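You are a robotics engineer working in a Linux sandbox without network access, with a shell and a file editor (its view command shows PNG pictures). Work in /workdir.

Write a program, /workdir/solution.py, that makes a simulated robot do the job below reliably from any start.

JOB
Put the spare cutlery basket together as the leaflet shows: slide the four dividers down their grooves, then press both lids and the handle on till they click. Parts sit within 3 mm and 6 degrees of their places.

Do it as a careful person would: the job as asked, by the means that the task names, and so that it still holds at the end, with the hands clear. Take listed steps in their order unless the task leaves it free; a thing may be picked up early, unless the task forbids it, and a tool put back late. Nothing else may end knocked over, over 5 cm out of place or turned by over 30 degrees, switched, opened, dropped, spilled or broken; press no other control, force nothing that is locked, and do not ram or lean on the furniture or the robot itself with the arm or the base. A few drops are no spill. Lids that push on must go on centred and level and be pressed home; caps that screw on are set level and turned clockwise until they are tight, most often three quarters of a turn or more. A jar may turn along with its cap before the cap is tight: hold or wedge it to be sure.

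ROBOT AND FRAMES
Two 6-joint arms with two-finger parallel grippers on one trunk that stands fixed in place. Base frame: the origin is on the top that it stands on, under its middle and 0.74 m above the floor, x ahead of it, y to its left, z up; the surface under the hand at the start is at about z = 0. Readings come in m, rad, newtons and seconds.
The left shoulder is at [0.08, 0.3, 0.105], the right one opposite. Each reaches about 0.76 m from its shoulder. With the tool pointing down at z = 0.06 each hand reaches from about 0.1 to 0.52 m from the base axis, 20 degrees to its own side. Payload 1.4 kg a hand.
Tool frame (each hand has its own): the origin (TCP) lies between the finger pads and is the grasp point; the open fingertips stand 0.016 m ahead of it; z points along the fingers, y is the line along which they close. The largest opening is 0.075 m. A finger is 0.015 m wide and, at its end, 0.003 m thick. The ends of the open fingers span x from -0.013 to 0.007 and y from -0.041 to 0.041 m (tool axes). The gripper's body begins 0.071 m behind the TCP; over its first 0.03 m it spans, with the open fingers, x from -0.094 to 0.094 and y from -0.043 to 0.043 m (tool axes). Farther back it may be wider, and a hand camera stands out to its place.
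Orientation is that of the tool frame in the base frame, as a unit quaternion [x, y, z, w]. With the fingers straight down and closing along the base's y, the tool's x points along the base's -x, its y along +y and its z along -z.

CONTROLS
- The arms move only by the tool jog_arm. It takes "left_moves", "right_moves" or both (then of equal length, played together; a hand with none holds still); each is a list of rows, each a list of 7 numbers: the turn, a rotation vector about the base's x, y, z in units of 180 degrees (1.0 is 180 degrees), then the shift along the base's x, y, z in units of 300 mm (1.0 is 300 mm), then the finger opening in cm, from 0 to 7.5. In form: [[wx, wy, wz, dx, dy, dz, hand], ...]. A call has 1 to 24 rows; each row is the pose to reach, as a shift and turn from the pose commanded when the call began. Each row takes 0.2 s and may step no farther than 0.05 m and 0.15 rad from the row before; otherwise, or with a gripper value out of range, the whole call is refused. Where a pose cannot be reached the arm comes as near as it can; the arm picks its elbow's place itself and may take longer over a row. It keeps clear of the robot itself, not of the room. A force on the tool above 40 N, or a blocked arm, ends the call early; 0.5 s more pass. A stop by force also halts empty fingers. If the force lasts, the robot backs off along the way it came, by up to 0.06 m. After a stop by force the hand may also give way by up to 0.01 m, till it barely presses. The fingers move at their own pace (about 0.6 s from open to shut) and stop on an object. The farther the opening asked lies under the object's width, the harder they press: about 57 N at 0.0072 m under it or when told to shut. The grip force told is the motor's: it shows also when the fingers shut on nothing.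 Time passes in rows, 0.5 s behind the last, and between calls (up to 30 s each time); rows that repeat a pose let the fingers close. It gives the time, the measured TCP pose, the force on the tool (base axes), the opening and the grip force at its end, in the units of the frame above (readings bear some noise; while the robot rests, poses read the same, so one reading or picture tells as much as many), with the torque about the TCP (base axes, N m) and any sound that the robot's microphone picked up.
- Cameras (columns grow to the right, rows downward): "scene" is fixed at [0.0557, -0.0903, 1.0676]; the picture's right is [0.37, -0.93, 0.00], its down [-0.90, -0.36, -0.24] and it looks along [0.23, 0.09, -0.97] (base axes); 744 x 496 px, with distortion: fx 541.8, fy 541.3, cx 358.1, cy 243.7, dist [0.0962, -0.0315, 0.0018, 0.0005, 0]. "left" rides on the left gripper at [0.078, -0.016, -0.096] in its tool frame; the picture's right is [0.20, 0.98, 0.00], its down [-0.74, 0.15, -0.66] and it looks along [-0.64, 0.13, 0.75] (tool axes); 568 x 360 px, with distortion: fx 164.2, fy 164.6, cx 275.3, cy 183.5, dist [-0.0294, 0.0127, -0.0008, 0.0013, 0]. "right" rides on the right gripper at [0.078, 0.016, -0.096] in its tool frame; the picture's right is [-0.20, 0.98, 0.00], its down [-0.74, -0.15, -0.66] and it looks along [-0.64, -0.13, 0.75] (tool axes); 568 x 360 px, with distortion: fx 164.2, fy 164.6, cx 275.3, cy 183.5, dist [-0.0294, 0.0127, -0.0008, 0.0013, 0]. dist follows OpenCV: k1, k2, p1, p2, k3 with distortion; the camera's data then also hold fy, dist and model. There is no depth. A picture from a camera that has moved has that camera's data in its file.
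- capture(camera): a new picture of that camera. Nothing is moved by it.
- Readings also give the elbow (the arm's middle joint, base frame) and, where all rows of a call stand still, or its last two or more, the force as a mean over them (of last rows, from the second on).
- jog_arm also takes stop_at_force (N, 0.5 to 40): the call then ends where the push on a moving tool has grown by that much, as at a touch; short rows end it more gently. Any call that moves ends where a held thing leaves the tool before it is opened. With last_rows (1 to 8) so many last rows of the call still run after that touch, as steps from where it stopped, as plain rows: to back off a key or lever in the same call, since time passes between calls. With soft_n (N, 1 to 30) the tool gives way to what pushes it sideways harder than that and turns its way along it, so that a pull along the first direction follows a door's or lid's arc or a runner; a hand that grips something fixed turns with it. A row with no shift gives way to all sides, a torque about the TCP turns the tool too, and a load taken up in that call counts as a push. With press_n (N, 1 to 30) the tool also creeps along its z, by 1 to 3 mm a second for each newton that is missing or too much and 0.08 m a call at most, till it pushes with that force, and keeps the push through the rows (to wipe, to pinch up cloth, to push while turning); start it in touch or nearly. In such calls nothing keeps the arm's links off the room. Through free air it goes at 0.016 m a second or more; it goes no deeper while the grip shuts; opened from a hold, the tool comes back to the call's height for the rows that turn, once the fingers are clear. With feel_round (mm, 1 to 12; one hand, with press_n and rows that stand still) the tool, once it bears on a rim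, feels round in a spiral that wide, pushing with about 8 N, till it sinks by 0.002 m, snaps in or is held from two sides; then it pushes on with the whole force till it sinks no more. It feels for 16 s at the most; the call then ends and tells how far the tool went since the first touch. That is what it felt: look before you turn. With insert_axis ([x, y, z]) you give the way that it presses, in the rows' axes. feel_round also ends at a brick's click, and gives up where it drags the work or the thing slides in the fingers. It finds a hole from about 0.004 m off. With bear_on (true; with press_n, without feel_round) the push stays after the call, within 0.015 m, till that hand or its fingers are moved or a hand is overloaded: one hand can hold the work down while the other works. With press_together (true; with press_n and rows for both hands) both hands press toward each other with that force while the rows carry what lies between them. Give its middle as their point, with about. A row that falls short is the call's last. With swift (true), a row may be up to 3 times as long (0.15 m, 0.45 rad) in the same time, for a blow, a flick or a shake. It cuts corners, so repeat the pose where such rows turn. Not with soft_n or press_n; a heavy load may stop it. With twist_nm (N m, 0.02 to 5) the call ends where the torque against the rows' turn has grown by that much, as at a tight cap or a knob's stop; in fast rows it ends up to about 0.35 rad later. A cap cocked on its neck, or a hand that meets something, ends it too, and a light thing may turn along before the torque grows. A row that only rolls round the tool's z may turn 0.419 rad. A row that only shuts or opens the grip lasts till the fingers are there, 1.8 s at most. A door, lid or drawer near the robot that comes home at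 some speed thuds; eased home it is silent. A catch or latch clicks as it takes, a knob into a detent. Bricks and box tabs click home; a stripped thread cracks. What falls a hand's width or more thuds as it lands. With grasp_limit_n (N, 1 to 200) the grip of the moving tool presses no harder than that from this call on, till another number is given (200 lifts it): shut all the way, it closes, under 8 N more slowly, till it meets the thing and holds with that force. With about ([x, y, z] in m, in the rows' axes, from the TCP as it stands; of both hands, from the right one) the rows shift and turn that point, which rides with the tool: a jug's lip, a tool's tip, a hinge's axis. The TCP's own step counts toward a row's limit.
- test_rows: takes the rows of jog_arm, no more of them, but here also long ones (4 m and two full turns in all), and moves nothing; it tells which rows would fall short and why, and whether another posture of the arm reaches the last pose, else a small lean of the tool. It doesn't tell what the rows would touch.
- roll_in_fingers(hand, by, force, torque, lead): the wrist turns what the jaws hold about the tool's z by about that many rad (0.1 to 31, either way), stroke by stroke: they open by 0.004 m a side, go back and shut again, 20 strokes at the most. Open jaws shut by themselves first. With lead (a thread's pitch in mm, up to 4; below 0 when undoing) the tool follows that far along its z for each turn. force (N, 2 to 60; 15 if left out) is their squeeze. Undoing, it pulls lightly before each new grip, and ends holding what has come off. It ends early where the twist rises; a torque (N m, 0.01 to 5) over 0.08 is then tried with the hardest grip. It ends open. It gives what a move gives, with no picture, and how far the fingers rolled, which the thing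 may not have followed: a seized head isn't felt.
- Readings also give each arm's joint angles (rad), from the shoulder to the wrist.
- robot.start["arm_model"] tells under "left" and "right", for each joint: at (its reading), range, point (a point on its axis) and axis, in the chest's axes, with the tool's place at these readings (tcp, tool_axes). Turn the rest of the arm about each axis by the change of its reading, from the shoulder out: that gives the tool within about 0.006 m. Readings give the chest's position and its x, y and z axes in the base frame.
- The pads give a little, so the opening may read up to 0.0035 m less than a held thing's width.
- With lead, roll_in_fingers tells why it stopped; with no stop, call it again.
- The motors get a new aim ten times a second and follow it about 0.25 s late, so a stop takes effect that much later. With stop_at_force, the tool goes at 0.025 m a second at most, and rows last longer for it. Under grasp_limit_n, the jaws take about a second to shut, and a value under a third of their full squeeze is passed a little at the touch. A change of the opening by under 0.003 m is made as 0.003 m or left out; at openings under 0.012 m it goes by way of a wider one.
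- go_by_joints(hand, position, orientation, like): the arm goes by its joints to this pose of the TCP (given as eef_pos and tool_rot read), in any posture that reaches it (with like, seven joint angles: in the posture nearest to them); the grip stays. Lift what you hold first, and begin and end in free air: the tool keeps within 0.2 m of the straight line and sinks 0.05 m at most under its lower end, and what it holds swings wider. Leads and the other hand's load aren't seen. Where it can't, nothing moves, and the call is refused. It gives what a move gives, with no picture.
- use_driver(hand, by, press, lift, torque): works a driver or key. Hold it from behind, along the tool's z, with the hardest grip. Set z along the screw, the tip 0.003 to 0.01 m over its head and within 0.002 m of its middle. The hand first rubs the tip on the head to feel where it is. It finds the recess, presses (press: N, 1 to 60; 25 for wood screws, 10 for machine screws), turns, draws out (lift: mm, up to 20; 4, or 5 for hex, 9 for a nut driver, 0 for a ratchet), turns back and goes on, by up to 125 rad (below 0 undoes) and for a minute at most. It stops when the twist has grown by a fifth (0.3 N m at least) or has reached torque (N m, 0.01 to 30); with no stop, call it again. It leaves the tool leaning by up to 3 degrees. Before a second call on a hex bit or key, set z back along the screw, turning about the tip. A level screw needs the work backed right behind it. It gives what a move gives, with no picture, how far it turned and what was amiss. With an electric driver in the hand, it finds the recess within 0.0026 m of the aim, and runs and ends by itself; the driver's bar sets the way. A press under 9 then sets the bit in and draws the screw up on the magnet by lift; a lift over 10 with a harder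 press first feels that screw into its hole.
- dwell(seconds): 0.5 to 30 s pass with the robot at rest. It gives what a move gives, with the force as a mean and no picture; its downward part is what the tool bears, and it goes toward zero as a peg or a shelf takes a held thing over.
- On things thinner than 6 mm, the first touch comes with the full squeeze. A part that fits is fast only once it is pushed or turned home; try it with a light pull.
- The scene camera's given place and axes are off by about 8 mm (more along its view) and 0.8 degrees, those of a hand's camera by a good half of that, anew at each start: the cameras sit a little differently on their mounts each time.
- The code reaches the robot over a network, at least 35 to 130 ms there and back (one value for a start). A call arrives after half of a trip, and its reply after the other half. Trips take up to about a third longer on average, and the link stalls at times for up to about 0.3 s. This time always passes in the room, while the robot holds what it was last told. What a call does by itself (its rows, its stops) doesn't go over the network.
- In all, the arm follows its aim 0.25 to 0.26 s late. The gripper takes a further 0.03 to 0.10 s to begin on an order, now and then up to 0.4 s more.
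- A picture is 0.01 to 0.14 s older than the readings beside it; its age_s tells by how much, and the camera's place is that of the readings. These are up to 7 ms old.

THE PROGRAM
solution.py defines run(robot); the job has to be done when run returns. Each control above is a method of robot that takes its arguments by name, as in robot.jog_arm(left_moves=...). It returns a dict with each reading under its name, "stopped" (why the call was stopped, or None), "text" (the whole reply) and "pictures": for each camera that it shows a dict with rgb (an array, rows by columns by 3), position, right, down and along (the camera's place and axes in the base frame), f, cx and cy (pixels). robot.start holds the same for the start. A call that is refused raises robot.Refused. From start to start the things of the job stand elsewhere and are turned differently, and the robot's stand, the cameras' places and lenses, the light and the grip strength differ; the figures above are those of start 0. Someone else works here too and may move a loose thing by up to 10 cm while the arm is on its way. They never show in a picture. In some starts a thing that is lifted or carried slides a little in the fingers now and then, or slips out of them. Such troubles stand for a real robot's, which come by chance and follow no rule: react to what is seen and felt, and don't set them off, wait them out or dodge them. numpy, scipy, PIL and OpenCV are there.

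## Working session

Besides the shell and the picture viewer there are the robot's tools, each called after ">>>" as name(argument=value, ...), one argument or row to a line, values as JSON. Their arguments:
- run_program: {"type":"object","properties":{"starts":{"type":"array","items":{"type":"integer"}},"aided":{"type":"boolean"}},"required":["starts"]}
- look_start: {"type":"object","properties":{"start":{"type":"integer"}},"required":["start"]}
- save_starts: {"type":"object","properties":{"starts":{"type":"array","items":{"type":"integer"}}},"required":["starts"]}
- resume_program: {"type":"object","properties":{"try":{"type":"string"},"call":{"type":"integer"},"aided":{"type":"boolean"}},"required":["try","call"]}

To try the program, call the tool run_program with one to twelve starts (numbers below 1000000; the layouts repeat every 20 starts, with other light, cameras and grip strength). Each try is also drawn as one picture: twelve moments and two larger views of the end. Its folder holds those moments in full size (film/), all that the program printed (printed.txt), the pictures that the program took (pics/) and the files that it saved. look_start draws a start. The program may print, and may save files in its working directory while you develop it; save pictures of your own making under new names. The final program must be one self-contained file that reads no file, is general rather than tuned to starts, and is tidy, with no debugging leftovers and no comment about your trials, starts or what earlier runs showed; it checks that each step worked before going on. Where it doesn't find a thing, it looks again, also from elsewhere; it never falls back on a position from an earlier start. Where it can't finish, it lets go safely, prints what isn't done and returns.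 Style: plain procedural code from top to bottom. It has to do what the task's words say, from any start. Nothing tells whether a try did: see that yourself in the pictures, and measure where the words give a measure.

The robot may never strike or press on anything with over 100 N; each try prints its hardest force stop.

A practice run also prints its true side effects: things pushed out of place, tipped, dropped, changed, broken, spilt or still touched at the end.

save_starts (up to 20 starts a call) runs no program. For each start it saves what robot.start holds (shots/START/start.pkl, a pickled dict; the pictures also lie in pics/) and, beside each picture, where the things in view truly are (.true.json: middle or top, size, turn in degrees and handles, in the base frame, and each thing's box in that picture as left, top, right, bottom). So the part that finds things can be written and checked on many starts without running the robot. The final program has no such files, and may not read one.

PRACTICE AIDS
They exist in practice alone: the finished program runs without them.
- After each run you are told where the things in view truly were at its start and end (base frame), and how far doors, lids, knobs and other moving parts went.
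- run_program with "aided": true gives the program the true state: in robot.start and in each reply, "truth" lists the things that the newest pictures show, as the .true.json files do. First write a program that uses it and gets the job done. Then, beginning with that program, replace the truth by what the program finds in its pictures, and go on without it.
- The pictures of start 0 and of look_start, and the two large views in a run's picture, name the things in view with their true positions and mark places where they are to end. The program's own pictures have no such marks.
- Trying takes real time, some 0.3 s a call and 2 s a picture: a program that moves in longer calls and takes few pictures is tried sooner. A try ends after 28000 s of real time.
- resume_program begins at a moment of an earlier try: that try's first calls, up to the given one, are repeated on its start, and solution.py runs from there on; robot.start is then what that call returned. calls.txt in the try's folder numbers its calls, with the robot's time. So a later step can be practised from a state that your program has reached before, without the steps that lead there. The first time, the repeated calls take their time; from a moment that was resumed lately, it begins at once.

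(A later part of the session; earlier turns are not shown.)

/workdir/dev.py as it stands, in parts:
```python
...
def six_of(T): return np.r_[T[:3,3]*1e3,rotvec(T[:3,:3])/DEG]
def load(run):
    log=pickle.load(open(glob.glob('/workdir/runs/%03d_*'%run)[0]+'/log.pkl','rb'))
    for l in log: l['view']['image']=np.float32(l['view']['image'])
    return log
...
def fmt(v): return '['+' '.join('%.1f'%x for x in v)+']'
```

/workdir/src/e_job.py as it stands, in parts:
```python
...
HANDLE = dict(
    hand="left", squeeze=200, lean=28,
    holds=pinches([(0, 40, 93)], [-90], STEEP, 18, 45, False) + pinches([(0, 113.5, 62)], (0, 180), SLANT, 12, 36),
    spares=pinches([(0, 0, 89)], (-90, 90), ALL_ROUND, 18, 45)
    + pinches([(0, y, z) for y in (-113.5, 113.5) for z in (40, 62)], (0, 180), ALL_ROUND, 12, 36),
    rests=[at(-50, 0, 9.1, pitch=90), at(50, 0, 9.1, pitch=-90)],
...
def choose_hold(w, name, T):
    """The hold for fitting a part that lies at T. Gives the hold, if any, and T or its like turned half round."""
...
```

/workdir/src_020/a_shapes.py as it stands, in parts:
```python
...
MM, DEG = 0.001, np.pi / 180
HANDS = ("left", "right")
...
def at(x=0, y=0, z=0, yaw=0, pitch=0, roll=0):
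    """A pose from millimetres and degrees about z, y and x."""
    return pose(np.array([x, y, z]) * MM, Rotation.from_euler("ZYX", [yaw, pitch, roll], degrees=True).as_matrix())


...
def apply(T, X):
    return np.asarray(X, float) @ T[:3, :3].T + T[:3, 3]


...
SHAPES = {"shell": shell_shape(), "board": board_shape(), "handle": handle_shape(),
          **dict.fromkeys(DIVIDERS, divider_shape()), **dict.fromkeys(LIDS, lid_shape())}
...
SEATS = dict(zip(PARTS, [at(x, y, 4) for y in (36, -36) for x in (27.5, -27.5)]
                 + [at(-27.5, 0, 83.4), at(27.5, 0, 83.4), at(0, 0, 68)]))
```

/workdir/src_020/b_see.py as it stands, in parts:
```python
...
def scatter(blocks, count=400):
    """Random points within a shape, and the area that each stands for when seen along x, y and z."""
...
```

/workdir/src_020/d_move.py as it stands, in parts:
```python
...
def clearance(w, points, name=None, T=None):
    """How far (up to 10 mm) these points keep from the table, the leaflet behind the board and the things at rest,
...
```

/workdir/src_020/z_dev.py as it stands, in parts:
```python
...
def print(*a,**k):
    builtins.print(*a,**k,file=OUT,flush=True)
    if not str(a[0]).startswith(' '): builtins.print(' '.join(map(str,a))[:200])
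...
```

```bash
cd /workdir && cat src/b_see.py
```

```text
# ---------------------------------------------------------------- drawing the shapes and matching them to a picture

TILE, REACH = 14, 150 * MM
EDGES = np.array([(n, n | k) for n in range(8) for k in (1, 2, 4) if not n & k])


def pixel_span(corners, u, v):
    """Rows and columns of the ray grid that a block (corners in camera axes) may cover."""
    near = 0.01
    if corners[:, 2].max() <= near:
        return None
    if corners[:, 2].min() < near:
        a, b = corners[EDGES[:, 0]], corners[EDGES[:, 1]]
        cross = (a[:, 2] < near) != (b[:, 2] < near)
        a, b = a[cross], b[cross]
        corners = np.vstack([corners[corners[:, 2] >= near],
                             a + (b - a) * ((near - a[:, 2]) / (b[:, 2] - a[:, 2]))[:, None]])
    x, y = corners[:, 0] / corners[:, 2], corners[:, 1] / corners[:, 2]
    x0, x1 = np.searchsorted(u, [x.min(), x.max()])
    y0, y1 = np.searchsorted(v, [y.min(), y.max()])
    return (slice(y0, y1), slice(x0, x1)) if x1 > x0 and y1 > y0 else None


def render(u, v, bodies):
    """Ray-casts bodies [(blocks, pose in the camera)]: kind of face, depth and body number for each ray."""
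    depth = np.full((len(v), len(u)), 9, np.float32)
    label = np.zeros(depth.shape, np.uint8)
    owner = np.full(depth.shape, -1, np.int8)
    for number, (blocks, T) in enumerate(bodies):
        R = np.float32(T[:3, :3].T)
        eye = np.float32(-R @ T[:3, 3])
        for b in blocks:
            span = pixel_span(apply(T, b["corners"]), u, v)
            if span is None:
                continue
            ray = [R[k, 0] * u[None, span[1]] + (R[k, 1] * v[span[0], None] + R[k, 2] + np.float32(1e-7))
                   for k in range(3)]
            ends = [(np.float32(b["lo"][k] - eye[k]) / ray[k], np.float32(b["hi"][k] - eye[k]) / ray[k])
                    for k in range(3)]
            enter = [np.minimum(*e) for e in ends]
            t = np.maximum(np.maximum(enter[0], enter[1]), enter[2])
            leave = np.minimum(np.minimum(np.maximum(*ends[0]), np.maximum(*ends[1])), np.maximum(*ends[2]))
            hit = (t < leave) & (t > 0) & (t < depth[span])
            if not hit.any():
                continue
            t, leave, ray = t[hit], leave[hit], np.array([r[hit] for r in ray])
            axis = np.where(t == enter[1][hit], 1, 2 * (t == enter[2][hit]))
            if b["holes"]:
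                inside, walls = axis == b["holes"][0], []
                across = [k for k in range(3) if k != b["holes"][0]]
                for k, edges in zip(across, b["holes"][1:]):
                    cell = np.searchsorted(edges, eye[k] + t * ray[k])
                    inside &= cell % 2 == 1
                    walls.append((edges.take(cell - (ray[k] < 0), mode="clip") - eye[k]) / ray[k])
                t = np.where(inside, np.minimum(*walls), t)
                axis = np.where(inside, np.where(walls[0] < walls[1], *across), axis)
            face = 2 * axis + (np.take_along_axis(ray, axis[None], 0)[0] < 0)
            for normal, point in b["cuts"]:
                slope = np.float32(normal) @ ray
                cut = np.float32(normal @ (point - eye)) / slope
                main = np.argmax(np.abs(normal))
                face = np.where((slope < 0) & (cut > t), 2 * main + (normal[main] > 0), face)
                t = np.where(slope < 0, np.maximum(t, cut), t)
                leave = np.where(slope > 0, np.minimum(leave, cut), leave)
            seen = (t < leave) & (t < depth[span][hit])
            hit[hit] = seen
            depth[span][hit] = t[seen]
            label[span][hit] = 6 * b["stuff"] + face[seen]
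            owner[span][hit] = number
    return label, depth, owner


def straighten(pic):
    """A picture as an ideal pinhole view, with the camera's pose as the robot reads it."""
    K = np.array([[pic["f"], 0, pic["cx"]], [0, pic.get("fy", pic["f"]), pic["cy"]], [0, 0, 1.0]])
    size = pic["rgb"].shape[1::-1]
    mx, my = cv2.initUndistortRectifyMap(K, np.array(pic.get("dist", np.zeros(5)), float), None, K, size, cv2.CV_32F)
    image = cv2.remap(np.float32(pic["rgb"]), mx, my, cv2.INTER_CUBIC, borderMode=cv2.BORDER_REPLICATE)
    valid = (mx > 0) & (my > 0) & (mx < size[0] - 1) & (my < size[1] - 1)
    axes = Rotation.from_matrix(np.array([pic["right"], pic["down"], pic["along"]]).T).as_matrix()
    return dict(image=np.clip(image, 0, 255), valid=valid, K=K, read=pose(pic["position"], axes))


def project(view, X):
    """Pixels of points given in the camera's axes."""
    return X[..., :2] / np.maximum(X[..., 2:], 1e-3) * np.diag(view["K"])[:2] + view["K"][:2, 2]


def ray_grid(view, window=None, shrink=1, fine=1):
    """Ray slopes for a window (left, top, columns, rows) of shrunken pixels, `fine` rays across each."""
    window = window or (0, 0, *view["valid"].shape[::-1])
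    K = view["K"]
    return [np.float32((window[k] - 0.5 + (np.arange(window[k + 2] * fine) + 0.5) * shrink / fine - K[k, 2]) / K[k, k])
            for k in (0, 1)]


def window_round(view, bodies, shrink):
    """The part of the picture, in whole tiles of shrunken pixels, that holds the bodies."""
    u, v = ray_grid(view)
    spans = [s for blocks, T in bodies for b in blocks if (s := pixel_span(apply(T, b["corners"]), u, v))]
    if not spans:
        return None
    out, step = [], TILE * shrink
    for k, size in ((1, len(u)), (0, len(v))):
        lo = max(0, min(s[k].start for s in spans) - 4 * shrink)
        hi = min(size, max(s[k].stop for s in spans) + 4 * shrink)
        count = min(-(-(hi - lo) // step), size // step)
        out.append((min(lo, size - count * step), count * TILE))
    return out[0][0], out[1][0], out[0][1], out[1][1]


def shrunk(image, window, shrink):
    x0, y0, w, h = window
    return cv2.resize(np.float32(image[y0:y0 + h * shrink, x0:x0 + w * shrink]), (w, h), interpolation=cv2.INTER_AREA)


def coverage(view, window, shrink, bodies):
    """How much of each pixel each kind of face covers; the kinds; each pixel's point and body."""
    fine, size = max(2, shrink), window[2:]
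    label, depth, owner = render(*ray_grid(view, window, shrink, fine), bodies)
    kinds = np.nonzero(np.bincount(label.ravel()))[0]
    cover = np.stack([cv2.resize(cv2.compare(label, int(n), cv2.CMP_EQ), size, interpolation=cv2.INTER_AREA)
                      for n in kinds], -1)
    cover = cv2.GaussianBlur(np.float32(cover) / 255, (0, 0), 0.85).reshape(cover.shape)
    # An edge moves with the nearer of the two surfaces that meet at it; the bare board yields to what is on it.
    key = np.float32(np.floor(depth * 1e4) * 32 + owner + 1 + 2 ** 20 * (label // 6 == WOOD))
    key = cv2.erode(key, np.ones((2 * fine + 1, 2 * fine + 1), np.uint8))[fine // 2::fine, fine // 2::fine] % 2 ** 20
    u, v = ray_grid(view, window, shrink)
    rays = np.stack(np.broadcast_arrays(u[None], v[:, None], np.float32(1)), -1)
    return cover, kinds, rays * np.maximum(key // 32 * 1e-4, 0.01)[..., None], np.int8(key % 32 - 1)


def tiles(a):
    h, w = a.shape[0] // TILE, a.shape[1] // TILE
    return a.reshape(h, TILE, w, TILE, -1).swapaxes(1, 2).reshape(h * w, TILE * TILE, -1)


def slopes(a):
    return [tiles(cv2.Sobel(a, -1, *d, ksize=1, scale=0.5).reshape(a.shape)) for d in ((1, 0), (0, 1))]


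def compare(view, bodies, wanted, shrink):
    """Compares a picture with the drawn bodies, each tile having its own colours for the kinds of face.
    For each wanted body in sight: the normal equations of its nudge, how well its edges agree, their amount."""
    window = window_round(view, [bodies[n] for n in wanted], shrink)
    if window is None:
        return {}
    image = cv2.GaussianBlur(shrunk(view["image"], window, shrink), (0, 0), 0.5 if shrink == 1 else 0.8)
    cover, kinds, points, owner = coverage(view, window, shrink, bodies)
    valid = (shrunk(view["valid"], window, shrink) > 0.9)
    edgy = tiles((cover.max(2) < 0.9) & valid)
    busy = (edgy & np.isin(tiles(owner), wanted)).sum((1, 2)) > 6
    if not busy.any():
        return {}
    real, steps = [s[busy] for s in slopes(image)], [s[busy] for s in slopes(cover)]
    valid, image, points, owner, cover = (tiles(a)[busy] for a in (valid, image, points, owner, cover))
    edgy, cover, image = edgy[busy], cover * valid, image * valid
    gram, moment = cover.swapaxes(1, 2) @ cover, cover.swapaxes(1, 2) @ image
    eye = np.eye(len(kinds), dtype=np.float32)
    usual = np.linalg.solve(gram.sum(0) + eye, moment.sum(0) + COLOURS[kinds // 6])
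    stiff = 0.3 if shrink == 1 else 2.0
    solver = np.linalg.inv(gram + stiff * eye)
    colours = solver @ (moment + stiff * usual)
    rest = image - cover @ colours
    square = (rest ** 2).mean(2, keepdims=True)
    weight = valid / np.sqrt(square.sum(1, keepdims=True) / valid.sum(1, keepdims=True) + 6 + square / 3)
    drawn = [s @ colours for s in steps]
    found = {}
    for n in wanted:
        mine = (owner == n) & valid
        amount = (mine & edgy).sum((1, 2))
        t = amount > 6
        if not t.any():
            continue
        T, X, mine = np.float32(bodies[n][1]), points[t], mine[t]
        moves = np.stack([np.broadcast_to(T[:3, k], X.shape) for k in range(3)]
                         + [np.cross(T[:3, k], X - T[:3, 3]) for k in range(3)], -1)
        z = X[..., 2:, None]
        flow = (moves[..., :2, :] - X[..., :2, None] / z * moves[..., 2:, :]) / z * np.float32(view["K"][0, 0] / shrink)
        jac = -sum((drawn[k][t] * mine)[..., None] * flow[..., k:k + 1, :] for k in (0, 1))
        flat = jac.reshape(len(jac), TILE * TILE, -1)
        jac = (flat - cover[t] @ (solver[t] @ (cover[t].swapaxes(1, 2) @ flat))).reshape(jac.shape)
        jac = np.float64((jac * weight[t][..., None]).reshape(-1, 6))
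        both, one, other = (sum((a[t] * b[t] * mine).sum((1, 2)) for a, b in zip(p, q))
                            for p, q in ((real, drawn), (real, real), (drawn, drawn)))
        agreement = np.average(both / np.sqrt(one * other + 1e-3), weights=amount[t])
        found[n] = jac.T @ jac, jac.T @ (rest[t] * weight[t]).ravel(), agreement, amount.sum() * shrink
    return found


def tint(rgb):
    """Brightness and two hues; a change of light shifts each of them alike all over."""
    return np.log(rgb + 20) @ np.float32([[0.33, 1.5, -2], [0.33, 0, 4], [0.33, -1.5, -2]])


def hunt(view, bodies, wanted, cov, shrink, tries=400):
    """Tries random nudges of the first wanted body, the others riding along. Gives the best one and its score."""
    window = window_round(view, [bodies[n] for n in wanted], shrink)
    if window is None:
        return np.zeros(6), -1
    cover, kinds, points, owner = coverage(view, window, shrink, bodies)
    expected = tint(cover @ COLOURS[kinds // 6])
    # Sample the wanted bodies and the ground just round them, leaving out the bare board.
    mine = np.isin(owner, wanted) & (cover[..., kinds // 6 != WOOD].sum(2) > 0.3)
    ring = cv2.dilate(np.uint8(mine), np.ones((5, 5), np.uint8)) > 0
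    nearest = cv2.erode(np.where(mine, points[..., 2], 9), np.ones((5, 5), np.uint8))
    points = points * np.where(mine, 1, nearest / points[..., 2])[..., None]
    pick = np.flatnonzero(ring & (shrunk(view["valid"], window, shrink) > 0.5))
    if len(pick) < 30:
        return np.zeros(6), -1
    pick = RANDOM.permutation(pick)[:500]
    T = bodies[wanted[0]][1]
    X, expected = apply(inv(T), points.reshape(-1, 3)[pick]), expected.reshape(-1, 3)[pick]
    seen = np.dstack([tint(cv2.GaussianBlur(view["image"], (0, 0), 0.8 * shrink)), np.float32(view["valid"])])
    root = np.linalg.cholesky(cov + 1e-12 * np.eye(6))
    draws = RANDOM.normal(size=(3 * tries, 6))
    draws[0] = 0
    for _ in range(8):
        d = draws @ root.T
        moved = X @ (T[:3, :3] @ turn(d[:, 3:])).swapaxes(1, 2) + apply(T, d[:, :3])[:, None]
        got = cv2.remap(seen, np.float32(project(view, moved)), None, cv2.INTER_LINEAR)
        use = np.float32(got[..., 3:] > 0.99)
        count = use.sum(1, keepdims=True) + 1e-3
        a, b = ((c - (c * use).sum(1, keepdims=True) / count) * use for c in (got[..., :3], expected))
        score = 2 * (a * b).sum((1, 2)) / ((a * a + b * b).sum((1, 2)) + 1e-3)
        score = score * np.minimum(1, count.ravel() / (0.7 * len(pick))) - 0.002 * (draws ** 2).sum(1)
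        order = np.argsort(-score)[:25]
        best, top = draws[order], score[order[0]]
        a, b, c = (best[RANDOM.integers(len(best), size=tries)] for _ in range(3))
        draws = np.vstack([best, a + 0.5 * (b - c) + 0.03 * RANDOM.normal(size=(tries, 6))])
    return root @ best[0], top


def likeness(view, bodies, stuff):
    """How much more each pixel looks like this stuff than like the bodies that ought to be there."""
    cover, kinds, _, _ = coverage(view, (0, 0, *view["valid"].shape[::-1]), 1, bodies)
    image = cv2.GaussianBlur(view["image"], (0, 0), 0.5)
    drawn, A, seen = cover[..., kinds > 0].sum(2), cover[view["valid"]], image[view["valid"]]
    light = np.median((seen / (A @ COLOURS[kinds // 6]))[drawn[view["valid"]] > 0.9], axis=0)
    weight = np.ones(len(A), np.float32)
    for _ in range(3):
        colours = np.linalg.solve((A.T * weight) @ A + 5 * np.eye(len(kinds)),
                                  (A.T * weight) @ seen + 5 * light * COLOURS[kinds // 6])
        weight = 1 / (1 + ((seen - A @ colours) ** 2).mean(1) / 150)
    image, expected = tint(image), tint(np.maximum(cover @ colours, 0))
    odd = np.min([np.linalg.norm((image - np.roll(expected, (a, b), (0, 1))) * [0.8, 1, 1], axis=2)
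                  for a in (-1, 0, 1) for b in (-1, 0, 1)], axis=0)
    own = image - tint(light * COLOURS[stuff])
    own[..., 0] -= np.clip(own[..., 0], -0.45, 0.2)
    like = odd - np.linalg.norm(own, axis=2) - 0.08
    return np.float32(np.clip(like, -0.25, 0.25) * view["valid"] * (0.3 + 0.7 * drawn))


def scatter(blocks, count=400):
    """Random points within a shape, and the area that each stands for when seen along x, y and z."""
    sizes = np.array([b["hi"] - b["lo"] for b in blocks])
    faces, points, areas = sizes.prod(1) / sizes.min(1), [], []
    for b, size, share in zip(blocks, sizes, faces / faces.sum()):
        X = RANDOM.uniform(b["lo"], b["hi"], (int(count * share) + 1, 3))
        keep = np.all([np.ones(len(X))] + [(X - point) @ normal < 0 for normal, point in b["cuts"]], axis=0)
        if b["holes"]:
            across = np.delete(X, b["holes"][0], 1).T
            keep &= np.any([np.searchsorted(edges, x) % 2 == 0 for edges, x in zip(b["holes"][1:], across)], axis=0)
        points.append(X[keep])
        areas.append(np.tile(size.prod() / size / len(X), (keep.sum(), 1)))
    return np.float32(np.vstack(points)), np.float32(np.vstack(areas))


def covered(view, like, X, areas, R, p):
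    """How much of what looks like it a shape covers, in each of many poses."""
    R, p = np.float32(view["camera"][:3, :3].T @ R), np.float32(apply(inv(view["camera"]), p))[:, None]
    P = X @ R.swapaxes(1, 2) + p
    pixel = np.float32(project(view, P))
    area = np.abs(p @ R)[:, 0] @ areas.T / np.maximum(P[..., 2], 0.05) ** 3 * view["K"][0, 0] ** 2
    # Points that fall on the same patch of the picture share it.
    patch = np.int64(np.clip(pixel, 0, 999) // 6) @ [1, 200] + 40000 * np.arange(len(R))[:, None]
    same = np.unique(patch, return_inverse=True)[1].reshape(patch.shape)
    area *= np.minimum(1, 36 / np.bincount(same.ravel(), area.ravel())[same])
    return (cv2.remap(like, pixel, None, cv2.INTER_LINEAR) * area).sum(1)


def scatter_poses(view, X, count):
    """Random poses, half of them level, that put some point of a shape on a pixel that looks like it."""
    weights = np.maximum(cv2.GaussianBlur(view["like"], (0, 0), 1) - 0.08, 1e-6).ravel()
    row, column = np.unravel_index(RANDOM.choice(weights.size, count, p=weights / weights.sum()), view["like"].shape)
    (u, v), eye = ray_grid(view), view["camera"][:3, 3]
    rays = np.c_[u[column], v[row], np.ones(count)] @ view["camera"][:3, :3].T
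    p = eye + rays * ((RANDOM.uniform(0, 0.12, count) - eye[2]) / np.minimum(rays[:, 2], -0.1))[:, None]
    R = turn(RANDOM.normal(size=(count, 3)) * 2)
    R[::2] = turn(RANDOM.uniform(-np.pi, np.pi, (count // 2, 1)) * [0, 0, 1]) @ turn(
        np.diag([np.pi / 2, np.pi / 2, 0])[RANDOM.integers(3, size=count // 2)])
    return R, p - (R @ X[RANDOM.integers(len(X), size=count), :, None])[..., 0]


def silhouettes(views, blocks, heights, place):
    """Poses near a place in which a shape rests on the map of heights and covers most of what looks like it."""
    def score(R, p):
        P = np.float32(X @ R.swapaxes(1, 2) + p[:, None])
        under = cv2.remap(heights, P[..., :2] * np.float32([500, -500]) + 300, None, cv2.INTER_NEAREST)
        faults = ((P[..., 2] - under).min(1) - 3 * MM, (np.minimum(under, 0) - P[..., 2]).max(1) - 2 * MM,
                  p[:, 2] - 0.135, np.linalg.norm(p[:, :2] - place, axis=1) - REACH)
        return sum(covered(*pair, X, areas, R, p) for pair in zip(views, blurred)) - 2e5 * np.maximum(faults, 0).sum(0)

    X, areas = scatter(blocks)
    middle = X.mean(0)
    X = X - middle
    radii = np.linalg.norm(np.cross(np.eye(3)[:, None], X), axis=2).mean(1)
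    R, p = (np.concatenate(a) for a in zip(*[scatter_poses(view, X, 30000) for view in views]))
    near = np.argsort((np.linalg.norm(p[:, :2] - place, axis=1) > REACH) + RANDOM.random(len(p)))[:10000]
    R, p = R[near], p[near]
    for blur, keep, rounds, step in ((3, 600, 36, 6), (2, 150, 75, 3), (1, 60, 120, 1.8), (0, 30, 150, 0.9), (0, 8, 0, 0)):
        blurred = [cv2.GaussianBlur(cv2.dilate(cv2.GaussianBlur(view["like"], (0, 0), 0.7), None, iterations=blur),
                                    (0, 0), 0.5 + blur) for view in views]
        R, p = np.concatenate([R, R * [-1, 1, -1]]), np.concatenate([p, p])
        scores = score(R, p)
        order = np.argsort(-scores)
        cells = np.round(np.c_[p / 0.02, 1.5 * R[..., 2], 1.5 * np.abs(R[..., 0])])[order]
        order = order[np.sort(np.unique(np.int8(cells), axis=0, return_index=True)[1])[:keep]]
        R, p, scores = R[order], p[order], scores[order]
        for _ in range(rounds):
            d = RANDOM.normal(size=(len(R), 7)) * step * MM * (RANDOM.random((len(R), 7)) < 0.4)
            new_R, new_p = R @ turn(d[:, :3] / radii), p + d[:, 3:6] + 10 * d[:, 6:] * (p - views[-1]["camera"][:3, 3])
            new = score(new_R, new_p)
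            better = new > scores
            R[better], p[better], scores[better] = new_R[better], new_p[better], new[better]
    print('   scores', scores.round()) #DEV
    return [pose(point - rot @ middle, rot) for rot, point in zip(R, p)]


def find_mount(views, nominal):
    """The camera's true pose on its hand, from the outlines of the dark open fingers."""
    def outline(X, view, opening):
        """Pixels along the outlines, and the directions that lead off the fingers."""
        ends, steps = [], np.linspace(0.1, 0.9, 5)[:, None, None]
        z, near, far, thick = FINGER[:5].T
        for s in (-1, 1):
            outer, inner = np.c_[near, s * (opening / 2 + thick), z], np.c_[far, np.full(5, s * opening / 2), z]
            ends += [(outer[k], outer[k + 1], (0, s, 0)) for k in range(4)]
            ends += [(inner[k], inner[k + 1], (0, -s, 0)) for k in range(4)]
            ends.append((outer[0], (near[0], s * opening / 2, z[0]), (0, 0, 1)))
        a, b, out = np.array(ends).swapaxes(0, 1)
        a, b, out = (project(view, apply(inv(X), p * MM)) for p in (a, b, a + out))
        normal = (b - a)[:, ::-1] * [1, -1] / np.linalg.norm(b - a, axis=1)[:, None]
        normal *= np.sign((normal * (out - a)).sum(1))[:, None]
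        return (a + steps * (b - a)).reshape(-1, 2), np.tile(normal, (len(steps), 1))

    prior, d = np.linalg.inv(spread((4, 4, 7), 0.3)), np.zeros(6)
    for reach in (24, 24, 16, 12, 8, 6, 4, 3, 2, 2):
        H, g = prior.copy(), -prior @ d
        for view, opening in views:
            pixel, normal = outline(nudge(nominal, d), view, opening)
            along = np.arange(-reach - 1, reach + 1.1, 0.25)
            profile = cv2.remap(cv2.GaussianBlur(view["image"].mean(2), (0, 0), 0.5),
                                np.float32(pixel[:, None] + normal[:, None] * along[:, None]), None, cv2.INTER_LINEAR)
            rise = (profile[:, 8:] - profile[:, :-8]) * (profile[:, :-8] < 90)
            miss = along[4:-4][rise.argmax(1)]
            jac = np.array([((outline(nudge(nominal, d + e), view, opening)[0] - pixel) * normal).sum(1) / 1e-4
                            for e in np.eye(6) * 1e-4]).T
            weight = (rise.max(1) > 20) * (pixel[:, 1] < 262) / (0.2 + (reach / 8) ** 2) / (1 + (5 * miss / reach) ** 2)
            H, g = H + jac.T @ (jac * weight[:, None]), g + jac.T @ (miss * weight)
        d += np.linalg.solve(H, g)
    return nudge(nominal, d)
```

```bash
cd /workdir && cat src/c_belief.py src/z_dev.py src/y_drop.py; cat t18.py
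```

```text
# ---------------------------------------------------------------- the arms

JOINTS = [0, 1, 3, 4, 5, 6]


def read_tool(reading, hand):
    return pose(reading[hand + "_eef_pos"], Rotation.from_quat(reading[hand + "_tool_rot"]).as_matrix())


def new_arm(start, hand):
    model, chest = start["arm_model"][hand], np.array(start["chest position"])
    axes = np.array(model["axis"])[JOINTS]
    view, tool = straighten(start["pictures"][hand]), read_tool(start, hand)
    arm = dict(zero=np.array(model["at"])[JOINTS], range=np.array(model["range"])[JOINTS],
               points=np.array(model["point"])[JOINTS] + chest, axes=axes / np.linalg.norm(axes, axis=1)[:, None],
               tool=pose(np.array(model["tcp"]) + chest, Rotation.from_matrix(np.array(model["tool_axes"]).T).as_matrix()),
               command=tool, bias=np.zeros(6), opening=1000 * start[hand + "_finger_gap"], read_mount=inv(tool) @ view["read"])
    arm["mount"] = find_mount([(view, arm["opening"])], arm["read_mount"])
    arm["q"] = arm["q_seen"] = joints_for(arm, tool, arm["zero"])[0]
    return arm


def forward(arm, q):
    """The tool's pose at these joint angles, and its nudge per radian of each joint."""
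    T, axes, points = np.eye(4), [], []
    for axis, point, R in zip(arm["axes"], arm["points"], turn(arm["axes"] * (q - arm["zero"])[:, None])):
        axes.append(T[:3, :3] @ axis)
        points.append(apply(T, point))
        T = T @ pose(point - R @ point, R)
    T = T @ arm["tool"]
    return T, np.hstack([np.cross(axes, T[:3, 3] - points) @ T[:3, :3], axes @ T[:3, :3]]).T


def joints_for(arm, goal, q):
    """Joint angles for a tool pose, and how far they keep from their limits."""
    for _ in range(40):
        T, jac = forward(arm, q)
        miss = offset(T, goal)
        if np.abs(miss).max() < 1e-5:
            q = (q + np.pi) % (2 * np.pi) - np.pi
            return q, np.minimum(q - arm["range"][:, 0], arm["range"][:, 1] - q).min()
        step = np.linalg.solve(jac.T @ jac + 1e-6 * np.eye(6), jac.T @ miss)
        q = q + step * min(1, 0.4 / np.abs(step).max())
    return q, -1


def nearest_joints(arm, goal, q):
    """Joint angles within their limits for a tool pose; where that can't be had, the tool leans."""
    lo, hi = (arm["range"] + [0.03, -0.03]).T
    weights, q = np.array([1, 1, 1, 0.02, 0.02, 0.02]), np.clip(q, lo, hi)
    for _ in range(30):
        T, jac = forward(arm, q)
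        jac, miss, free = jac * weights[:, None], offset(T, goal) * weights, np.ones(6)
        for _ in range(2):
            step = np.linalg.solve((jac * free).T @ (jac * free) + 1e-6 * np.eye(6), (jac * free).T @ miss)
            free *= ~((q <= lo) & (step < 0) | (q >= hi) & (step > 0))
        q = np.clip(q + step * min(1, 0.3 / np.abs(step).max()), lo, hi)
        if np.abs(step).max() < 1e-4:
            break
    return q


# ---------------------------------------------------------------- what the robot believes (a Kalman filter)
# The unknowns: each arm's joint errors, the shell's pose in the base frame, and the pose of the board
# and of each part on its parent, which is the shell or the hand that holds it.

THINGS = ["shell", "board"] + PARTS
SLOT = {name: slice(6 * k, 6 * k + 6) for k, name in enumerate([*HANDS] + THINGS)}
SIZE = 6 * len(SLOT)
GOOD, CLEAR, SURE = 0.6, 0.73, 0.84


def new_world(robot):
    w = dict(robot=robot, reading=robot.start, arms={hand: new_arm(robot.start, hand) for hand in HANDS},
             est={**STORED, "board": at(), "shell": at(280, 0, 22), **dict.fromkeys(HANDS, np.zeros(6))},
             parent=dict.fromkeys(THINGS[1:], "shell"), cov=np.zeros((SIZE, SIZE)), lost=set(), hold=None,
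             snaps=0)
    for hand in HANDS:
        doubt(w, hand, np.eye(6) * (2.2 * DEG) ** 2)
    doubt(w, "shell", spread((0, 0, 1), (0.2, 0.2, 0)))
    doubt(w, "board", spread((0.4, 0.4, 0.05), (0.02, 0.02, 0.1)))
    for name in PARTS:
        doubt(w, name, spread((1, 0.5, 0.1), (0.5, 0.5, 0.5)))
    return w


def doubt(w, name, cov):
    w["cov"][SLOT[name], SLOT[name]] += cov


def assume(w, name, T, cov):
    """Starts afresh from a guess at a thing's pose on its parent."""
    w["est"][name] = T
    w["cov"][SLOT[name]] = w["cov"][:, SLOT[name]] = 0
    doubt(w, name, cov)


def shifted(est, dx):
    return {name: x + dx[SLOT[name]] if name in HANDS else nudge(x, dx[SLOT[name]]) for name, x in est.items()}


def frame(w, name, est=None):
    """The pose of a thing or a tool in the base frame, and how it depends on the unknowns."""
    est = est or w["est"]
    jac = np.zeros((6, SIZE))
    if name in HANDS:
        T, jac[:, SLOT[name]] = forward(w["arms"][name], w["arms"][name]["q"] + est[name])
        return T, jac
    T, jac[:, SLOT[name]] = est[name], np.eye(6)
    if name == "shell":
        return T, jac
    above, above_jac = frame(w, w["parent"][name], est)
    return above @ T, jac + adjoint(inv(T)) @ above_jac


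def relative(w, name, to, est=None):
    (A, jac_a), (B, jac_b) = frame(w, to, est), frame(w, name, est)
    T = inv(A) @ B
    return T, jac_b - adjoint(inv(T)) @ jac_a


def where(w, name, to="shell"):
    return relative(w, name, to)[0]


def drift(w):
    """Joint errors change with the posture, and a carried part may shift in the fingers."""
    for hand, arm in w["arms"].items():
        way = np.linalg.norm(arm["q"] - arm["q_seen"])
        arm["q_seen"] = arm["q"]
        if way > 1e-3:
            doubt(w, hand, np.eye(6) * (min(0.08 + 1.2 * way, 0.8) * DEG) ** 2)
            for name in PARTS:
                if w["parent"][name] == hand:
                    doubt(w, name, spread(0.4, 0.6))


def hand_over(w, name, parent, cov):
    """From now on the part rides on another parent."""
    drift(w)
    change = np.eye(SIZE)
    w["est"][name], change[SLOT[name]] = relative(w, name, parent)
    w["parent"][name], w["cov"] = parent, change @ w["cov"] @ change.T
    doubt(w, name, cov)


def shape_of(w, name):
    if name in w["lost"]:
        return []
    on_board = name in LIDS and w["parent"][name] == "shell" and abs(w["est"][name][2, 3]) < 4 * MM
    return SHAPES[name] + LID_SHADOW * int(on_board)


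def in_camera(w, view, est):
    """The things as bodies to draw, and how their poses in the camera depend on the unknowns."""
    camera = inv(w["arms"][view["hand"]]["mount"])
    frames = [relative(w, name, view["hand"], est) for name in THINGS]
    return [(shape_of(w, name), camera @ T) for name, (T, _) in zip(THINGS, frames)], [jac for _, jac in frames]


def listen(w, reply):
    w["snaps"] += sum(line.count("snap") + line.count("click") for line in reply["text"].split("\n") if "heard" in line)


def snap(w, hand):
    """A new picture, with the two hands masked out."""
    reply, arm = w["robot"].capture(camera=hand), w["arms"][hand]
    view = straighten(reply["pictures"][hand])
    listen(w, reply)
    view["hand"] = hand
    arm["q"] = joints_for(arm, view["read"] @ inv(arm["read_mount"]), arm["q"])[0]
    drift(w)
    for other in HANDS:
        body = hand_shape(1000 * w["reading"][other + "_finger_gap"]), inv(arm["mount"]) @ where(w, other, hand)
        covered = np.uint8(render(*ray_grid(view), [body])[0])
        view["valid"] &= cv2.dilate(covered, np.ones((5, 5) if other == hand else (9, 9), np.uint8)) == 0
    return view


def rough(w, view, names, shrink, dx):
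    """Moves the estimate to where a random search finds these things. Gives the new shift and the score."""
    bodies, jacs = in_camera(w, view, shifted(w["est"], dx))
    wanted = [THINGS.index(name) for name in names]
    jac = jacs[wanted[0]]
    cov = jac @ w["cov"] @ jac.T + spread(0.2, 0.1)
    d, score = hunt(view, bodies, wanted, 1.5 * cov, shrink)
    return dx + w["cov"] @ jac.T @ np.linalg.solve(cov, d), score


def fine(w, view, names, levels, dx):
    """Fits the things to the picture, starting from the shift dx. Gives the shift, its covariance and the fits."""
    for count, shrink in enumerate(levels):
        bodies, jacs = in_camera(w, view, shifted(w["est"], dx))
        found = compare(view, bodies, [THINGS.index(name) for name in names], shrink)
        H, g, fits = np.zeros((SIZE, SIZE)), np.zeros(SIZE), dict.fromkeys(names, (0, 0))
        for n, (own_H, own_g, agreement, amount) in found.items():
            fits[THINGS[n]] = agreement, amount
            if amount > 150 and agreement > 0.55 * count / len(levels):
                soften = 0.05 * np.linalg.inv(np.eye(6) + 0.05 * own_H @ spread(0.1 * shrink, 0.05 * shrink))
                H += jacs[n].T @ soften @ own_H @ jacs[n]
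                g += jacs[n].T @ soften @ own_g * 1.4
        cov = np.linalg.solve(np.eye(SIZE) + w["cov"] @ H, w["cov"])
        dx = cov @ (g + H @ dx)
    return dx, (cov + cov.T) / 2, fits


def accept(w, dx, cov):
    w["est"], w["cov"] = shifted(w["est"], dx), cov


def agreement_of(fits, names):
    agreement, amount = np.array([fits.get(name, (0, 0)) for name in names]).T
    return agreement @ amount / (amount.sum() + 50)


def resting(w):
    return [name for name in THINGS if name not in w["lost"] and w["parent"].get(name) not in HANDS]


def find_kit(w, view):
    """Searches the table in front of the robot for the kit."""
    known, tried = (w["est"]["shell"], w["cov"].copy()), []
    doubt(w, "shell", spread((45, 45, 0), (0, 0, 12)))
    for x in (200, 280, 360):
        for y in range(-240, 241, 80):
            w["est"]["shell"] = at(x, y, 22)
            dx, score = rough(w, view, resting(w), 4, np.zeros(SIZE))
            tried.append((score, w["est"]["shell"], dx))
    for _, w["est"]["shell"], dx in sorted(tried, key=lambda t: -t[0])[:4]:
        dx = rough(w, view, resting(w), 3, dx)[0]
        dx, cov, fits = fine(w, view, resting(w), (4, 4, 2, 2, 2, 1, 1, 1), dx)
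        if agreement_of(fits, ["shell"]) > GOOD + 0.05:
            accept(w, dx, cov)
            return True
    w["est"]["shell"], w["cov"] = known
    return False


def in_sight(w, view, name):
    """How unsure a thing's pose in this camera is."""
    jac = relative(w, name, view["hand"])[1]
    return jac, jac @ w["cov"] @ jac.T + spread(0.2, 0.1)


def kit_agreement(w, fits):
    """How well the things at rest fit, leaving out one part that plainly isn't there."""
    names = resting(w)
    astray = [name for name in names if name in PARTS and fits[name][0] < 0.4]
    return max(agreement_of(fits, [name for name in names if name != out]) for out in [None] + astray)


def match(w, view):
    """Brings the belief in line with a picture. Tells how well each thing fits, or None if the kit isn't there."""
    names = [name for name in THINGS if name not in w["lost"]]
    jac, cov = in_sight(w, view, "shell")
    sure, tried = np.trace(cov[3:, 3:]) < (0.7 * DEG) ** 2, []
    # The lattices look alike a bar further on, so a middling fit is weighed against other beginnings.
    for start in ["as is"] * int(sure) + ["coarse search", "search", 15, -15]:
        dx = np.zeros(SIZE)
        if start == "coarse search":
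            doubt(w, view["hand"], np.eye(6) * (0.4 * sure * DEG) ** 2)
            jac, cov = in_sight(w, view, "shell")
            dx = fine(w, view, resting(w), (4, 4, 4), rough(w, view, resting(w), 4, dx)[0])[0]
        elif start == "search":
            dx = rough(w, view, resting(w), 3, dx)[0]
        elif start != "as is":
            dx = max(tried, key=lambda t: t[0])[1] + w["cov"] @ jac.T @ np.linalg.solve(cov, [0, start * MM, 0, 0, 0, 0])
        dx, _, fits = fine(w, view, names, (2, 2), dx)
        tried.append((kit_agreement(w, fits) - 0.001 * jac @ dx @ np.linalg.solve(cov, jac @ dx), dx))
        if tried[-1][0] > CLEAR + 0.05 * (not sure):
            break
    dx, cov, fits = fine(w, view, names, (1, 1, 1), max(tried, key=lambda t: t[0])[1])
    print('   tried', ' '.join('%.2f' % t[0] for t in tried), '-> %.2f' % kit_agreement(w, fits), end='') #DEV
    if kit_agreement(w, fits) < GOOD:
        doubt(w, view["hand"], np.eye(6) * (0.4 * DEG) ** 2)
        return None
    accept(w, dx, cov)
    return fits


def refit(w, view, name, quality, unsure, cov):
    """Searches for a part, with more doubt about one unknown. Keeps what fits plainly better; gives the quality."""
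    before, tried = w["cov"].copy(), []
    doubt(w, unsure, cov)
    for shrink in (3, 2):
        dx = rough(w, view, [name], shrink, np.zeros(SIZE))[0]
        dx, after, fits = fine(w, view, [name], (2, 2, 2, 1, 1, 1), dx)
        tried.append((fits[name][0] * (fits[name][1] > 150), dx, after))
        print('   refit', name, unsure, '%.2f -> %.2f/%d' % (quality, *fits[name]), fmt(six(dx[SLOT[name]]))) #DEV
        if tried[-1][0] > SURE:
            break
    best, dx, after = max(tried, key=lambda t: t[0])
    if best > max(GOOD + 0.05, quality + 0.06):
        accept(w, dx, after)
        return best
    w["cov"] = before
    return quality


def evidence(w, views, name):
    """How much of what looks like a part it covers in these views, and with how many pixels."""
    covers = []
    for view in views:
        bodies = [(SHAPES[other], inv(view["camera"]) @ where(w, other)) for other in resting(w)]
        mine = render(*ray_grid(view), bodies)[2] == resting(w).index(name)
        covers.append(view["like"][mine & view["valid"]])
    print('   evidence', *['%.0f/%d' % (c.sum(), len(c)) for c in covers], end='') #DEV
    return np.concatenate(covers).sum(), sum(map(len, covers))


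def guesses_near(name, T):
    """A rough pose with its doubt and, if it is nearly flat on the board, the flat pose too."""
    up, middle = T[2, :3], CORNERS[name].mean(0)
    axis = np.round(0.55 * up)
    flat = T @ pose(middle) @ pose(-middle @ turn(np.cross(up, axis)), turn(np.cross(axis, up)))
    height = apply(flat, CORNERS[name])[:, 2].min()
    if axis @ up < 0.96 or abs(height) > 12 * MM:
        return [(T, spread(3, 4))]
    return [(T, spread(3, 4)), (pose((0, 0, -height)) @ flat, spread(2.5 - 2.2 * abs(axis), 0.3 + 2 * abs(axis)))]


def search(w, views, name, place):
    """Searches pictures for a lost part near a place. True if the last of them plainly shows it."""
    grid = np.arange(-0.6, 0.6, 0.002, np.float32) / 8
    depth = render(grid, grid, [(SHAPES[other], at(z=8000, roll=180) @ where(w, other)) for other in resting(w)])[1]
    heights = cv2.dilate(np.maximum(8 - depth, -0.022), np.ones((7, 7), np.uint8))
    known, found = (w["est"], w["cov"]), []
    w["lost"].remove(name)
    guesses = [guess for T in silhouettes(views, SHAPES[name], heights, place) for guess in guesses_near(name, T)]
    for T, cov in guesses + [(STORED[name], spread(1, 2)), (SEATS[name], spread(1, 1))]:
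        w["est"], w["cov"] = known[0].copy(), known[1].copy()
        assume(w, name, T, cov)
        quality = refit(w, views[-1], name, 0, name, 0)
        total, pixels = evidence(w, views, name)
        print('   guess', fmt(six_of(T)), '%.2f' % quality, fmt(six_of(w["est"][name]))) #DEV
        RES.append((quality, total, pixels, w["est"][name], T)) #DEV
        if quality and total / (pixels + 300) > 0.36 * (0.9 - quality):
            found.append((total * quality, w["est"], w["cov"]))
    _, w["est"], w["cov"] = max(found + [(0, *known)], key=lambda t: t[0])
    if not found:
        w["lost"].add(name)
    return bool(found)

# ---- development hooks
import pickle, time, copy, traceback
np.set_printoptions(precision=1, suppress=True, linewidth=220)
import builtins
OUT=open('log.txt','w')
def print(*a,**k):
    builtins.print(*a,**k,file=OUT,flush=True)
    if not str(a[0]).startswith(' '): builtins.print(' '.join(map(str,a))[:200])
CAP=4000; RES=[]; LOG=[]; MOVES=[]; T00=time.time(); LAST={}
def six(d): return np.r_[d[:3]*1e3,d[3:]/DEG]
def six_of(T): return np.r_[T[:3,3]*1e3,rotvec(T[:3,:3])/DEG]
def fmt(v): return '['+' '.join('%.1f'%x for x in v)+']'
def short(n): return n[0]+(n[-1] if n[-1].isdigit() else '')
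def bare(w): return copy.deepcopy({k:v for k,v in w.items() if k not in('robot','reading')}|dict(reading={k:v for k,v in w['reading'].items() if k not in('pictures',)}))
_snap,_match,_drive,_run=snap,match,drive,run
class Spy:
    def __init__(s,r): s.r=r; s.start=r.start; s.n=0; s.Refused=r.Refused
    def __getattr__(s,k):
        f=getattr(s.r,k)
        def call(**a):
            if time.time()-T00>CAP: raise TimeoutError
            s.n+=1; out=f(**a)
            if out.get('truth'): LAST['truth']=out['truth']
            return out
        return call
def snap(w,hand):
    v=_snap(w,hand); LOG.append(dict(h=hand,call=w['robot'].n,truth=LAST.get('truth'),w=bare(w),view=dict(v,image=np.uint8(v['image']+.5)))); return v
def truth_of(w,n):
    tr=LAST.get('truth')
    if not tr: return ''
    tr=tr['things'] if isinstance(tr,dict) else tr
    for t in tr:
        if t['name']=='basket shell': LAST['shell']=np.array(t['centre'])-[0,0,.045]
    mid=apply(where(w,n),[0,0,{'d':.039,'l':.013,'h':.051}[n[0]]])
    c=[(np.array(t['centre'])-LAST['shell']-mid,t) for t in tr if n.split()[0] in t['name']]
    if not c: return ''
    d,t=min(c,key=lambda x:np.linalg.norm(x[0]))
    return 'true%s yaw %.0f tilt %.0f'%(fmt(d*1e3),t['yaw']+90,t['tilt'])
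def match(w,view,*a,**k):
    T0=where(w,view['hand']); t=time.time(); f=_match(w,view,*a,**k); LOG[-1]['after']=bare(w); LOG[-1]['fits']=f
    held=[n for n in PARTS if w['parent'][n] in HANDS]
    print('  look',len(LOG)-1,view['hand'][0],'j',fmt(six(offset(T0,where(w,view['hand'])))[:3]),f and ' '.join('%s:%.0f'%(short(n),100*x[0]) for n,x in f.items() if x[1]>150),*[short(n)+fmt(six_of(where(w,n)))+' '+truth_of(w,n) for n in held])
    return f
def drive(w,hand,goals,*a,**k):
    ok=_drive(w,hand,goals,*a,**k); r=w['reading']; arm=w['arms'][hand]
    MOVES.append(dict(h=hand,cmd=joints_for(arm,arm['command'],arm['q'])[0],q=arm['q'],raw=r[hand+'_joint angles'],F=r[hand+'_contact_force'],call=w['robot'].n))
    held=[n for n in PARTS if w['parent'][n]==hand]
    extra=[l for l in r['text'].split('\n') if not l.startswith(('t:','left_','right_','chest','head pan','stops so far')) and 'joints allow' not in l]
    print(' ',hand[0],'#%d t%.0f'%(w['robot'].n,r['t']),*([short(n)+fmt(six_of(where(w,n))) for n in held] or [fmt(six_of(where(w,hand))[:3])]),'F',fmt(r[hand+'_contact_force']),'gap %.1f'%(1e3*r[hand+'_finger_gap']),*extra, '' if ok else 'STOP')
    return ok
def run(robot):
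    try: _run(Spy(robot))
    except Exception: print(' '+traceback.format_exc()); print('CRASH',traceback.format_exc()[-180:])
    finally: pickle.dump(LOG,open('log.pkl','wb')); pickle.dump(MOVES,open('moves.pkl','wb')); print('real %.0f cpu %.0f'%(time.time()-T00,time.process_time()))

_carry = carry
DROPS = {}
def carry(w, name, goal):
    if name in DROPS:
        stage = DROPS.pop(name)
        hand = holder(w, name)
        high = lambda tool: overhead(w, tool, apply(w["est"][name], CORNERS[name]), 9)
        go(w, hand, raised(where(w, hand), 32), step=12)
        start, end = high(where(w, hand)), high(goal @ where(w, hand, name))
        mid = high(halfway(w, hand, start, end))
        go(w, hand, *[[start], [start, halfway(w, hand, start, mid)], [start, mid], [start, mid, halfway(w, hand, mid, end)], [start, mid, end]][stage])
        print('DROP', name, stage, fmt(six_of(where(w, name))), 'call', w['robot'].n)
        grip(w, hand, w["hold"]['opening'] + 8)
        holder(w, name)
    _carry(w, name, goal)

def run(robot):
    w = new_world(robot); survey(w)
    rng = np.random.default_rng(int(robot.start['pictures']['left']['rgb'].sum()))
    for name in TEST:
        DROPS[name] = rng.integers(5)
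        print('RESULT', name, fit(w, name), 'real %.0f' % (time.time() - T00))
    for hand in HANDS[::-1]:
        park(w, hand)
TEST = ["divider 1", "divider 4", "lid 1", "handle"]
exec(open('dev.py').read()); exec(open('src/e_job.py').read())
w0=pickle.load(open('w1.pkl','rb'))
import itertools
name=sys.argv[1]
for sx,sy in((243,-115),(243,35),(293,35),(293,-115)):
    w=copy.deepcopy(w0)
    for h in HANDS: w['est'][h]*=0
    w['est']['shell']=at(sx,sy,22); out=[]; t=time.time()
    w['est'].update(STORED)
    if name=='handle':
        for n in PARTS:
            h,l=choose_hold(w,n,STORED[n]); out.append('%s/%d'%(h and h['lean'],l[0,0])); w['est'][n]=SEATS[n]
        print(sx,sy,*out)
    t=time.time(); P=list(itertools.islice(free_places(w,name),8)); print('  ',name,len(P),'%.0fs'%(time.time()-t),*[fmt(np.r_[millimetres(T)[:2],np.degrees(np.arctan2(T[1,1],T[0,1]) if name=='handle' else np.arctan2(T[1,0],T[0,0])),T[2,0]+T[2,1]]).replace('.0','') for T in P],flush=True)
```

```bash
cd /workdir && cat > t19.py <<'EOF'
exec(open('dev.py').read()); exec(open('src/e_job.py').read())
w0=pickle.load(open('w1.pkl','rb'))
name='handle'
w=copy.deepcopy(w0)
for h in HANDS: w['est'][h]*=0
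w['est'].update(SEATS)
points=scatter(SHAPES[name])[0]
for sx,sy in ((243,-115),(293,35)):
  w['est']['shell']=at(sx,sy,22)
  for rest in HANDLE['rests']+[at()]:
    for x,y in ((150,-10),(-30,240),(110,240),(-10,250),(150,0),(70,250),(200,240)):
        out=[]
        for yaw in (0,180,30,-150,-30,150,60,-120,-60,120,90,-90):
            T=at(x,y,0,yaw)@rest; lying=apply(T,points)
            if np.all(np.abs(lying[:, :2] / MM - [70, 0]) < [158, 425]):
                c=clearance(w, lying + [0, 0, 7 * MM], name)
                if c>2:
                    h=choose_hold(w,name,T)[0]
                    out.append((yaw,round(c),h and (h['tips'],h['lean'])))
        print(sx,sy,fmt(six_of(rest)),x,y,out,flush=True)
EOF
time python t19.py
```

```text
243 -115 [-50.0 0.0 9.1 0.0 90.0 0.0] 150 -10 [(0, 3, None), (180, 3, None)]
243 -115 [-50.0 0.0 9.1 0.0 90.0 0.0] -30 240 [(180, 3, None)]
243 -115 [-50.0 0.0 9.1 0.0 90.0 0.0] 110 240 []
243 -115 [-50.0 0.0 9.1 0.0 90.0 0.0] -10 250 []
243 -115 [-50.0 0.0 9.1 0.0 90.0 0.0] 150 0 []
243 -115 [-50.0 0.0 9.1 0.0 90.0 0.0] 70 250 []
243 -115 [-50.0 0.0 9.1 0.0 90.0 0.0] 200 240 []
243 -115 [50.0 0.0 9.1 0.0 -90.0 0.0] 150 -10 [(0, 3, None), (180, 5, None)]
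243 -115 [50.0 0.0 9.1 0.0 -90.0 0.0] -30 240 [(0, 3, None), (180, 2, None)]
243 -115 [50.0 0.0 9.1 0.0 -90.0 0.0] 110 240 []
243 -115 [50.0 0.0 9.1 0.0 -90.0 0.0] -10 250 []
243 -115 [50.0 0.0 9.1 0.0 -90.0 0.0] 150 0 []
243 -115 [50.0 0.0 9.1 0.0 -90.0 0.0] 70 250 []
243 -115 [50.0 0.0 9.1 0.0 -90.0 0.0] 200 240 []
243 -115 [0.0 0.0 0.0 0.0 0.0 0.0] 150 -10 [(0, 5, (False, 28)), (180, 5, (False, 28)), (30, 7, (False, 28)), (-150, 7, (False, 28)), (-30, 7, None), (150, 7, None)]
243 -115 [0.0 0.0 0.0 0.0 0.0 0.0] -30 240 [(0, 7, (False, 28)), (180, 7, (False, 28))]
243 -115 [0.0 0.0 0.0 0.0 0.0 0.0] 110 240 [(0, 7, (False, 28)), (180, 7, (False, 28)), (60, 6, (False, 28)), (-120, 4, (False, 28)), (-60, 7, (False, 28)), (120, 7, (False, 28))]
243 -115 [0.0 0.0 0.0 0.0 0.0 0.0] -10 250 [(0, 7, (False, 28)), (180, 7, (False, 28)), (30, 7, (False, 28)), (-150, 7, (False, 28))]
243 -115 [0.0 0.0 0.0 0.0 0.0 0.0] 150 0 [(30, 7, (False, 28)), (-150, 7, (False, 28)), (-30, 7, None), (150, 7, None)]
243 -115 [0.0 0.0 0.0 0.0 0.0 0.0] 70 250 [(30, 4, (False, 28)), (-150, 6, (False, 28)), (60, 7, (False, 28)), (-120, 7, (False, 28)), (-60, 7, (False, 28)), (120, 7, (False, 28)), (90, 7, (False, 28)), (-90, 7, (False, 28))]
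243 -115 [0.0 0.0 0.0 0.0 0.0 0.0] 200 240 [(0, 7, (False, 28)), (180, 7, (False, 28))]
293 35 [-50.0 0.0 9.1 0.0 90.0 0.0] 150 -10 [(0, 3, None), (180, 3, None)]
293 35 [-50.0 0.0 9.1 0.0 90.0 0.0] -30 240 [(180, 3, None)]
293 35 [-50.0 0.0 9.1 0.0 90.0 0.0] 110 240 []
293 35 [-50.0 0.0 9.1 0.0 90.0 0.0] -10 250 []
293 35 [-50.0 0.0 9.1 0.0 90.0 0.0] 150 0 []
293 35 [-50.0 0.0 9.1 0.0 90.0 0.0] 70 250 []
293 35 [-50.0 0.0 9.1 0.0 90.0 0.0] 200 240 []
293 35 [50.0 0.0 9.1 0.0 -90.0 0.0] 150 -10 [(0, 3, None), (180, 5, None)]
293 35 [50.0 0.0 9.1 0.0 -90.0 0.0] -30 240 [(0, 3, None), (180, 2, None)]
293 35 [50.0 0.0 9.1 0.0 -90.0 0.0] 110 240 []
293 35 [50.0 0.0 9.1 0.0 -90.0 0.0] -10 250 []
293 35 [50.0 0.0 9.1 0.0 -90.0 0.0] 150 0 []
293 35 [50.0 0.0 9.1 0.0 -90.0 0.0] 70 250 []
293 35 [50.0 0.0 9.1 0.0 -90.0 0.0] 200 240 []
293 35 [0.0 0.0 0.0 0.0 0.0 0.0] 150 -10 [(0, 5, (False, 28)), (180, 5, (False, 28)), (30, 7, (False, 28)), (-150, 7, (False, 28)), (-30, 7, None), (150, 7, None)]
293 35 [0.0 0.0 0.0 0.0 0.0 0.0] -30 240 [(0, 7, (False, 28)), (180, 7, (False, 28))]
293 35 [0.0 0.0 0.0 0.0 0.0 0.0] 110 240 [(0, 7, (False, 28)), (180, 7, (False, 28)), (60, 6, (False, 28)), (-120, 4, (False, 28)), (-60, 7, (False, 28)), (120, 7, (False, 28))]
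293 35 [0.0 0.0 0.0 0.0 0.0 0.0] -10 250 [(0, 7, (False, 28)), (180, 7, (False, 28)), (30, 7, (False, 28)), (-150, 7, (False, 28))]
293 35 [0.0 0.0 0.0 0.0 0.0 0.0] 150 0 [(30, 7, (False, 28)), (-150, 7, (False, 28)), (-30, 7, None), (150, 7, None)]
293 35 [0.0 0.0 0.0 0.0 0.0 0.0] 70 250 [(30, 4, (False, 28)), (-150, 6, (False, 28)), (60, 7, (False, 28)), (-120, 7, (False, 28)), (-60, 7, (False, 28)), (120, 7, (False, 28)), (90, 7, (False, 28)), (-90, 7, (False, 28))]
293 35 [0.0 0.0 0.0 0.0 0.0 0.0] 200 240 [(0, 7, (False, 28)), (180, 7, (False, 28))]
real	1m22.119s
user	1m21.008s
sys	0m0.459s
```

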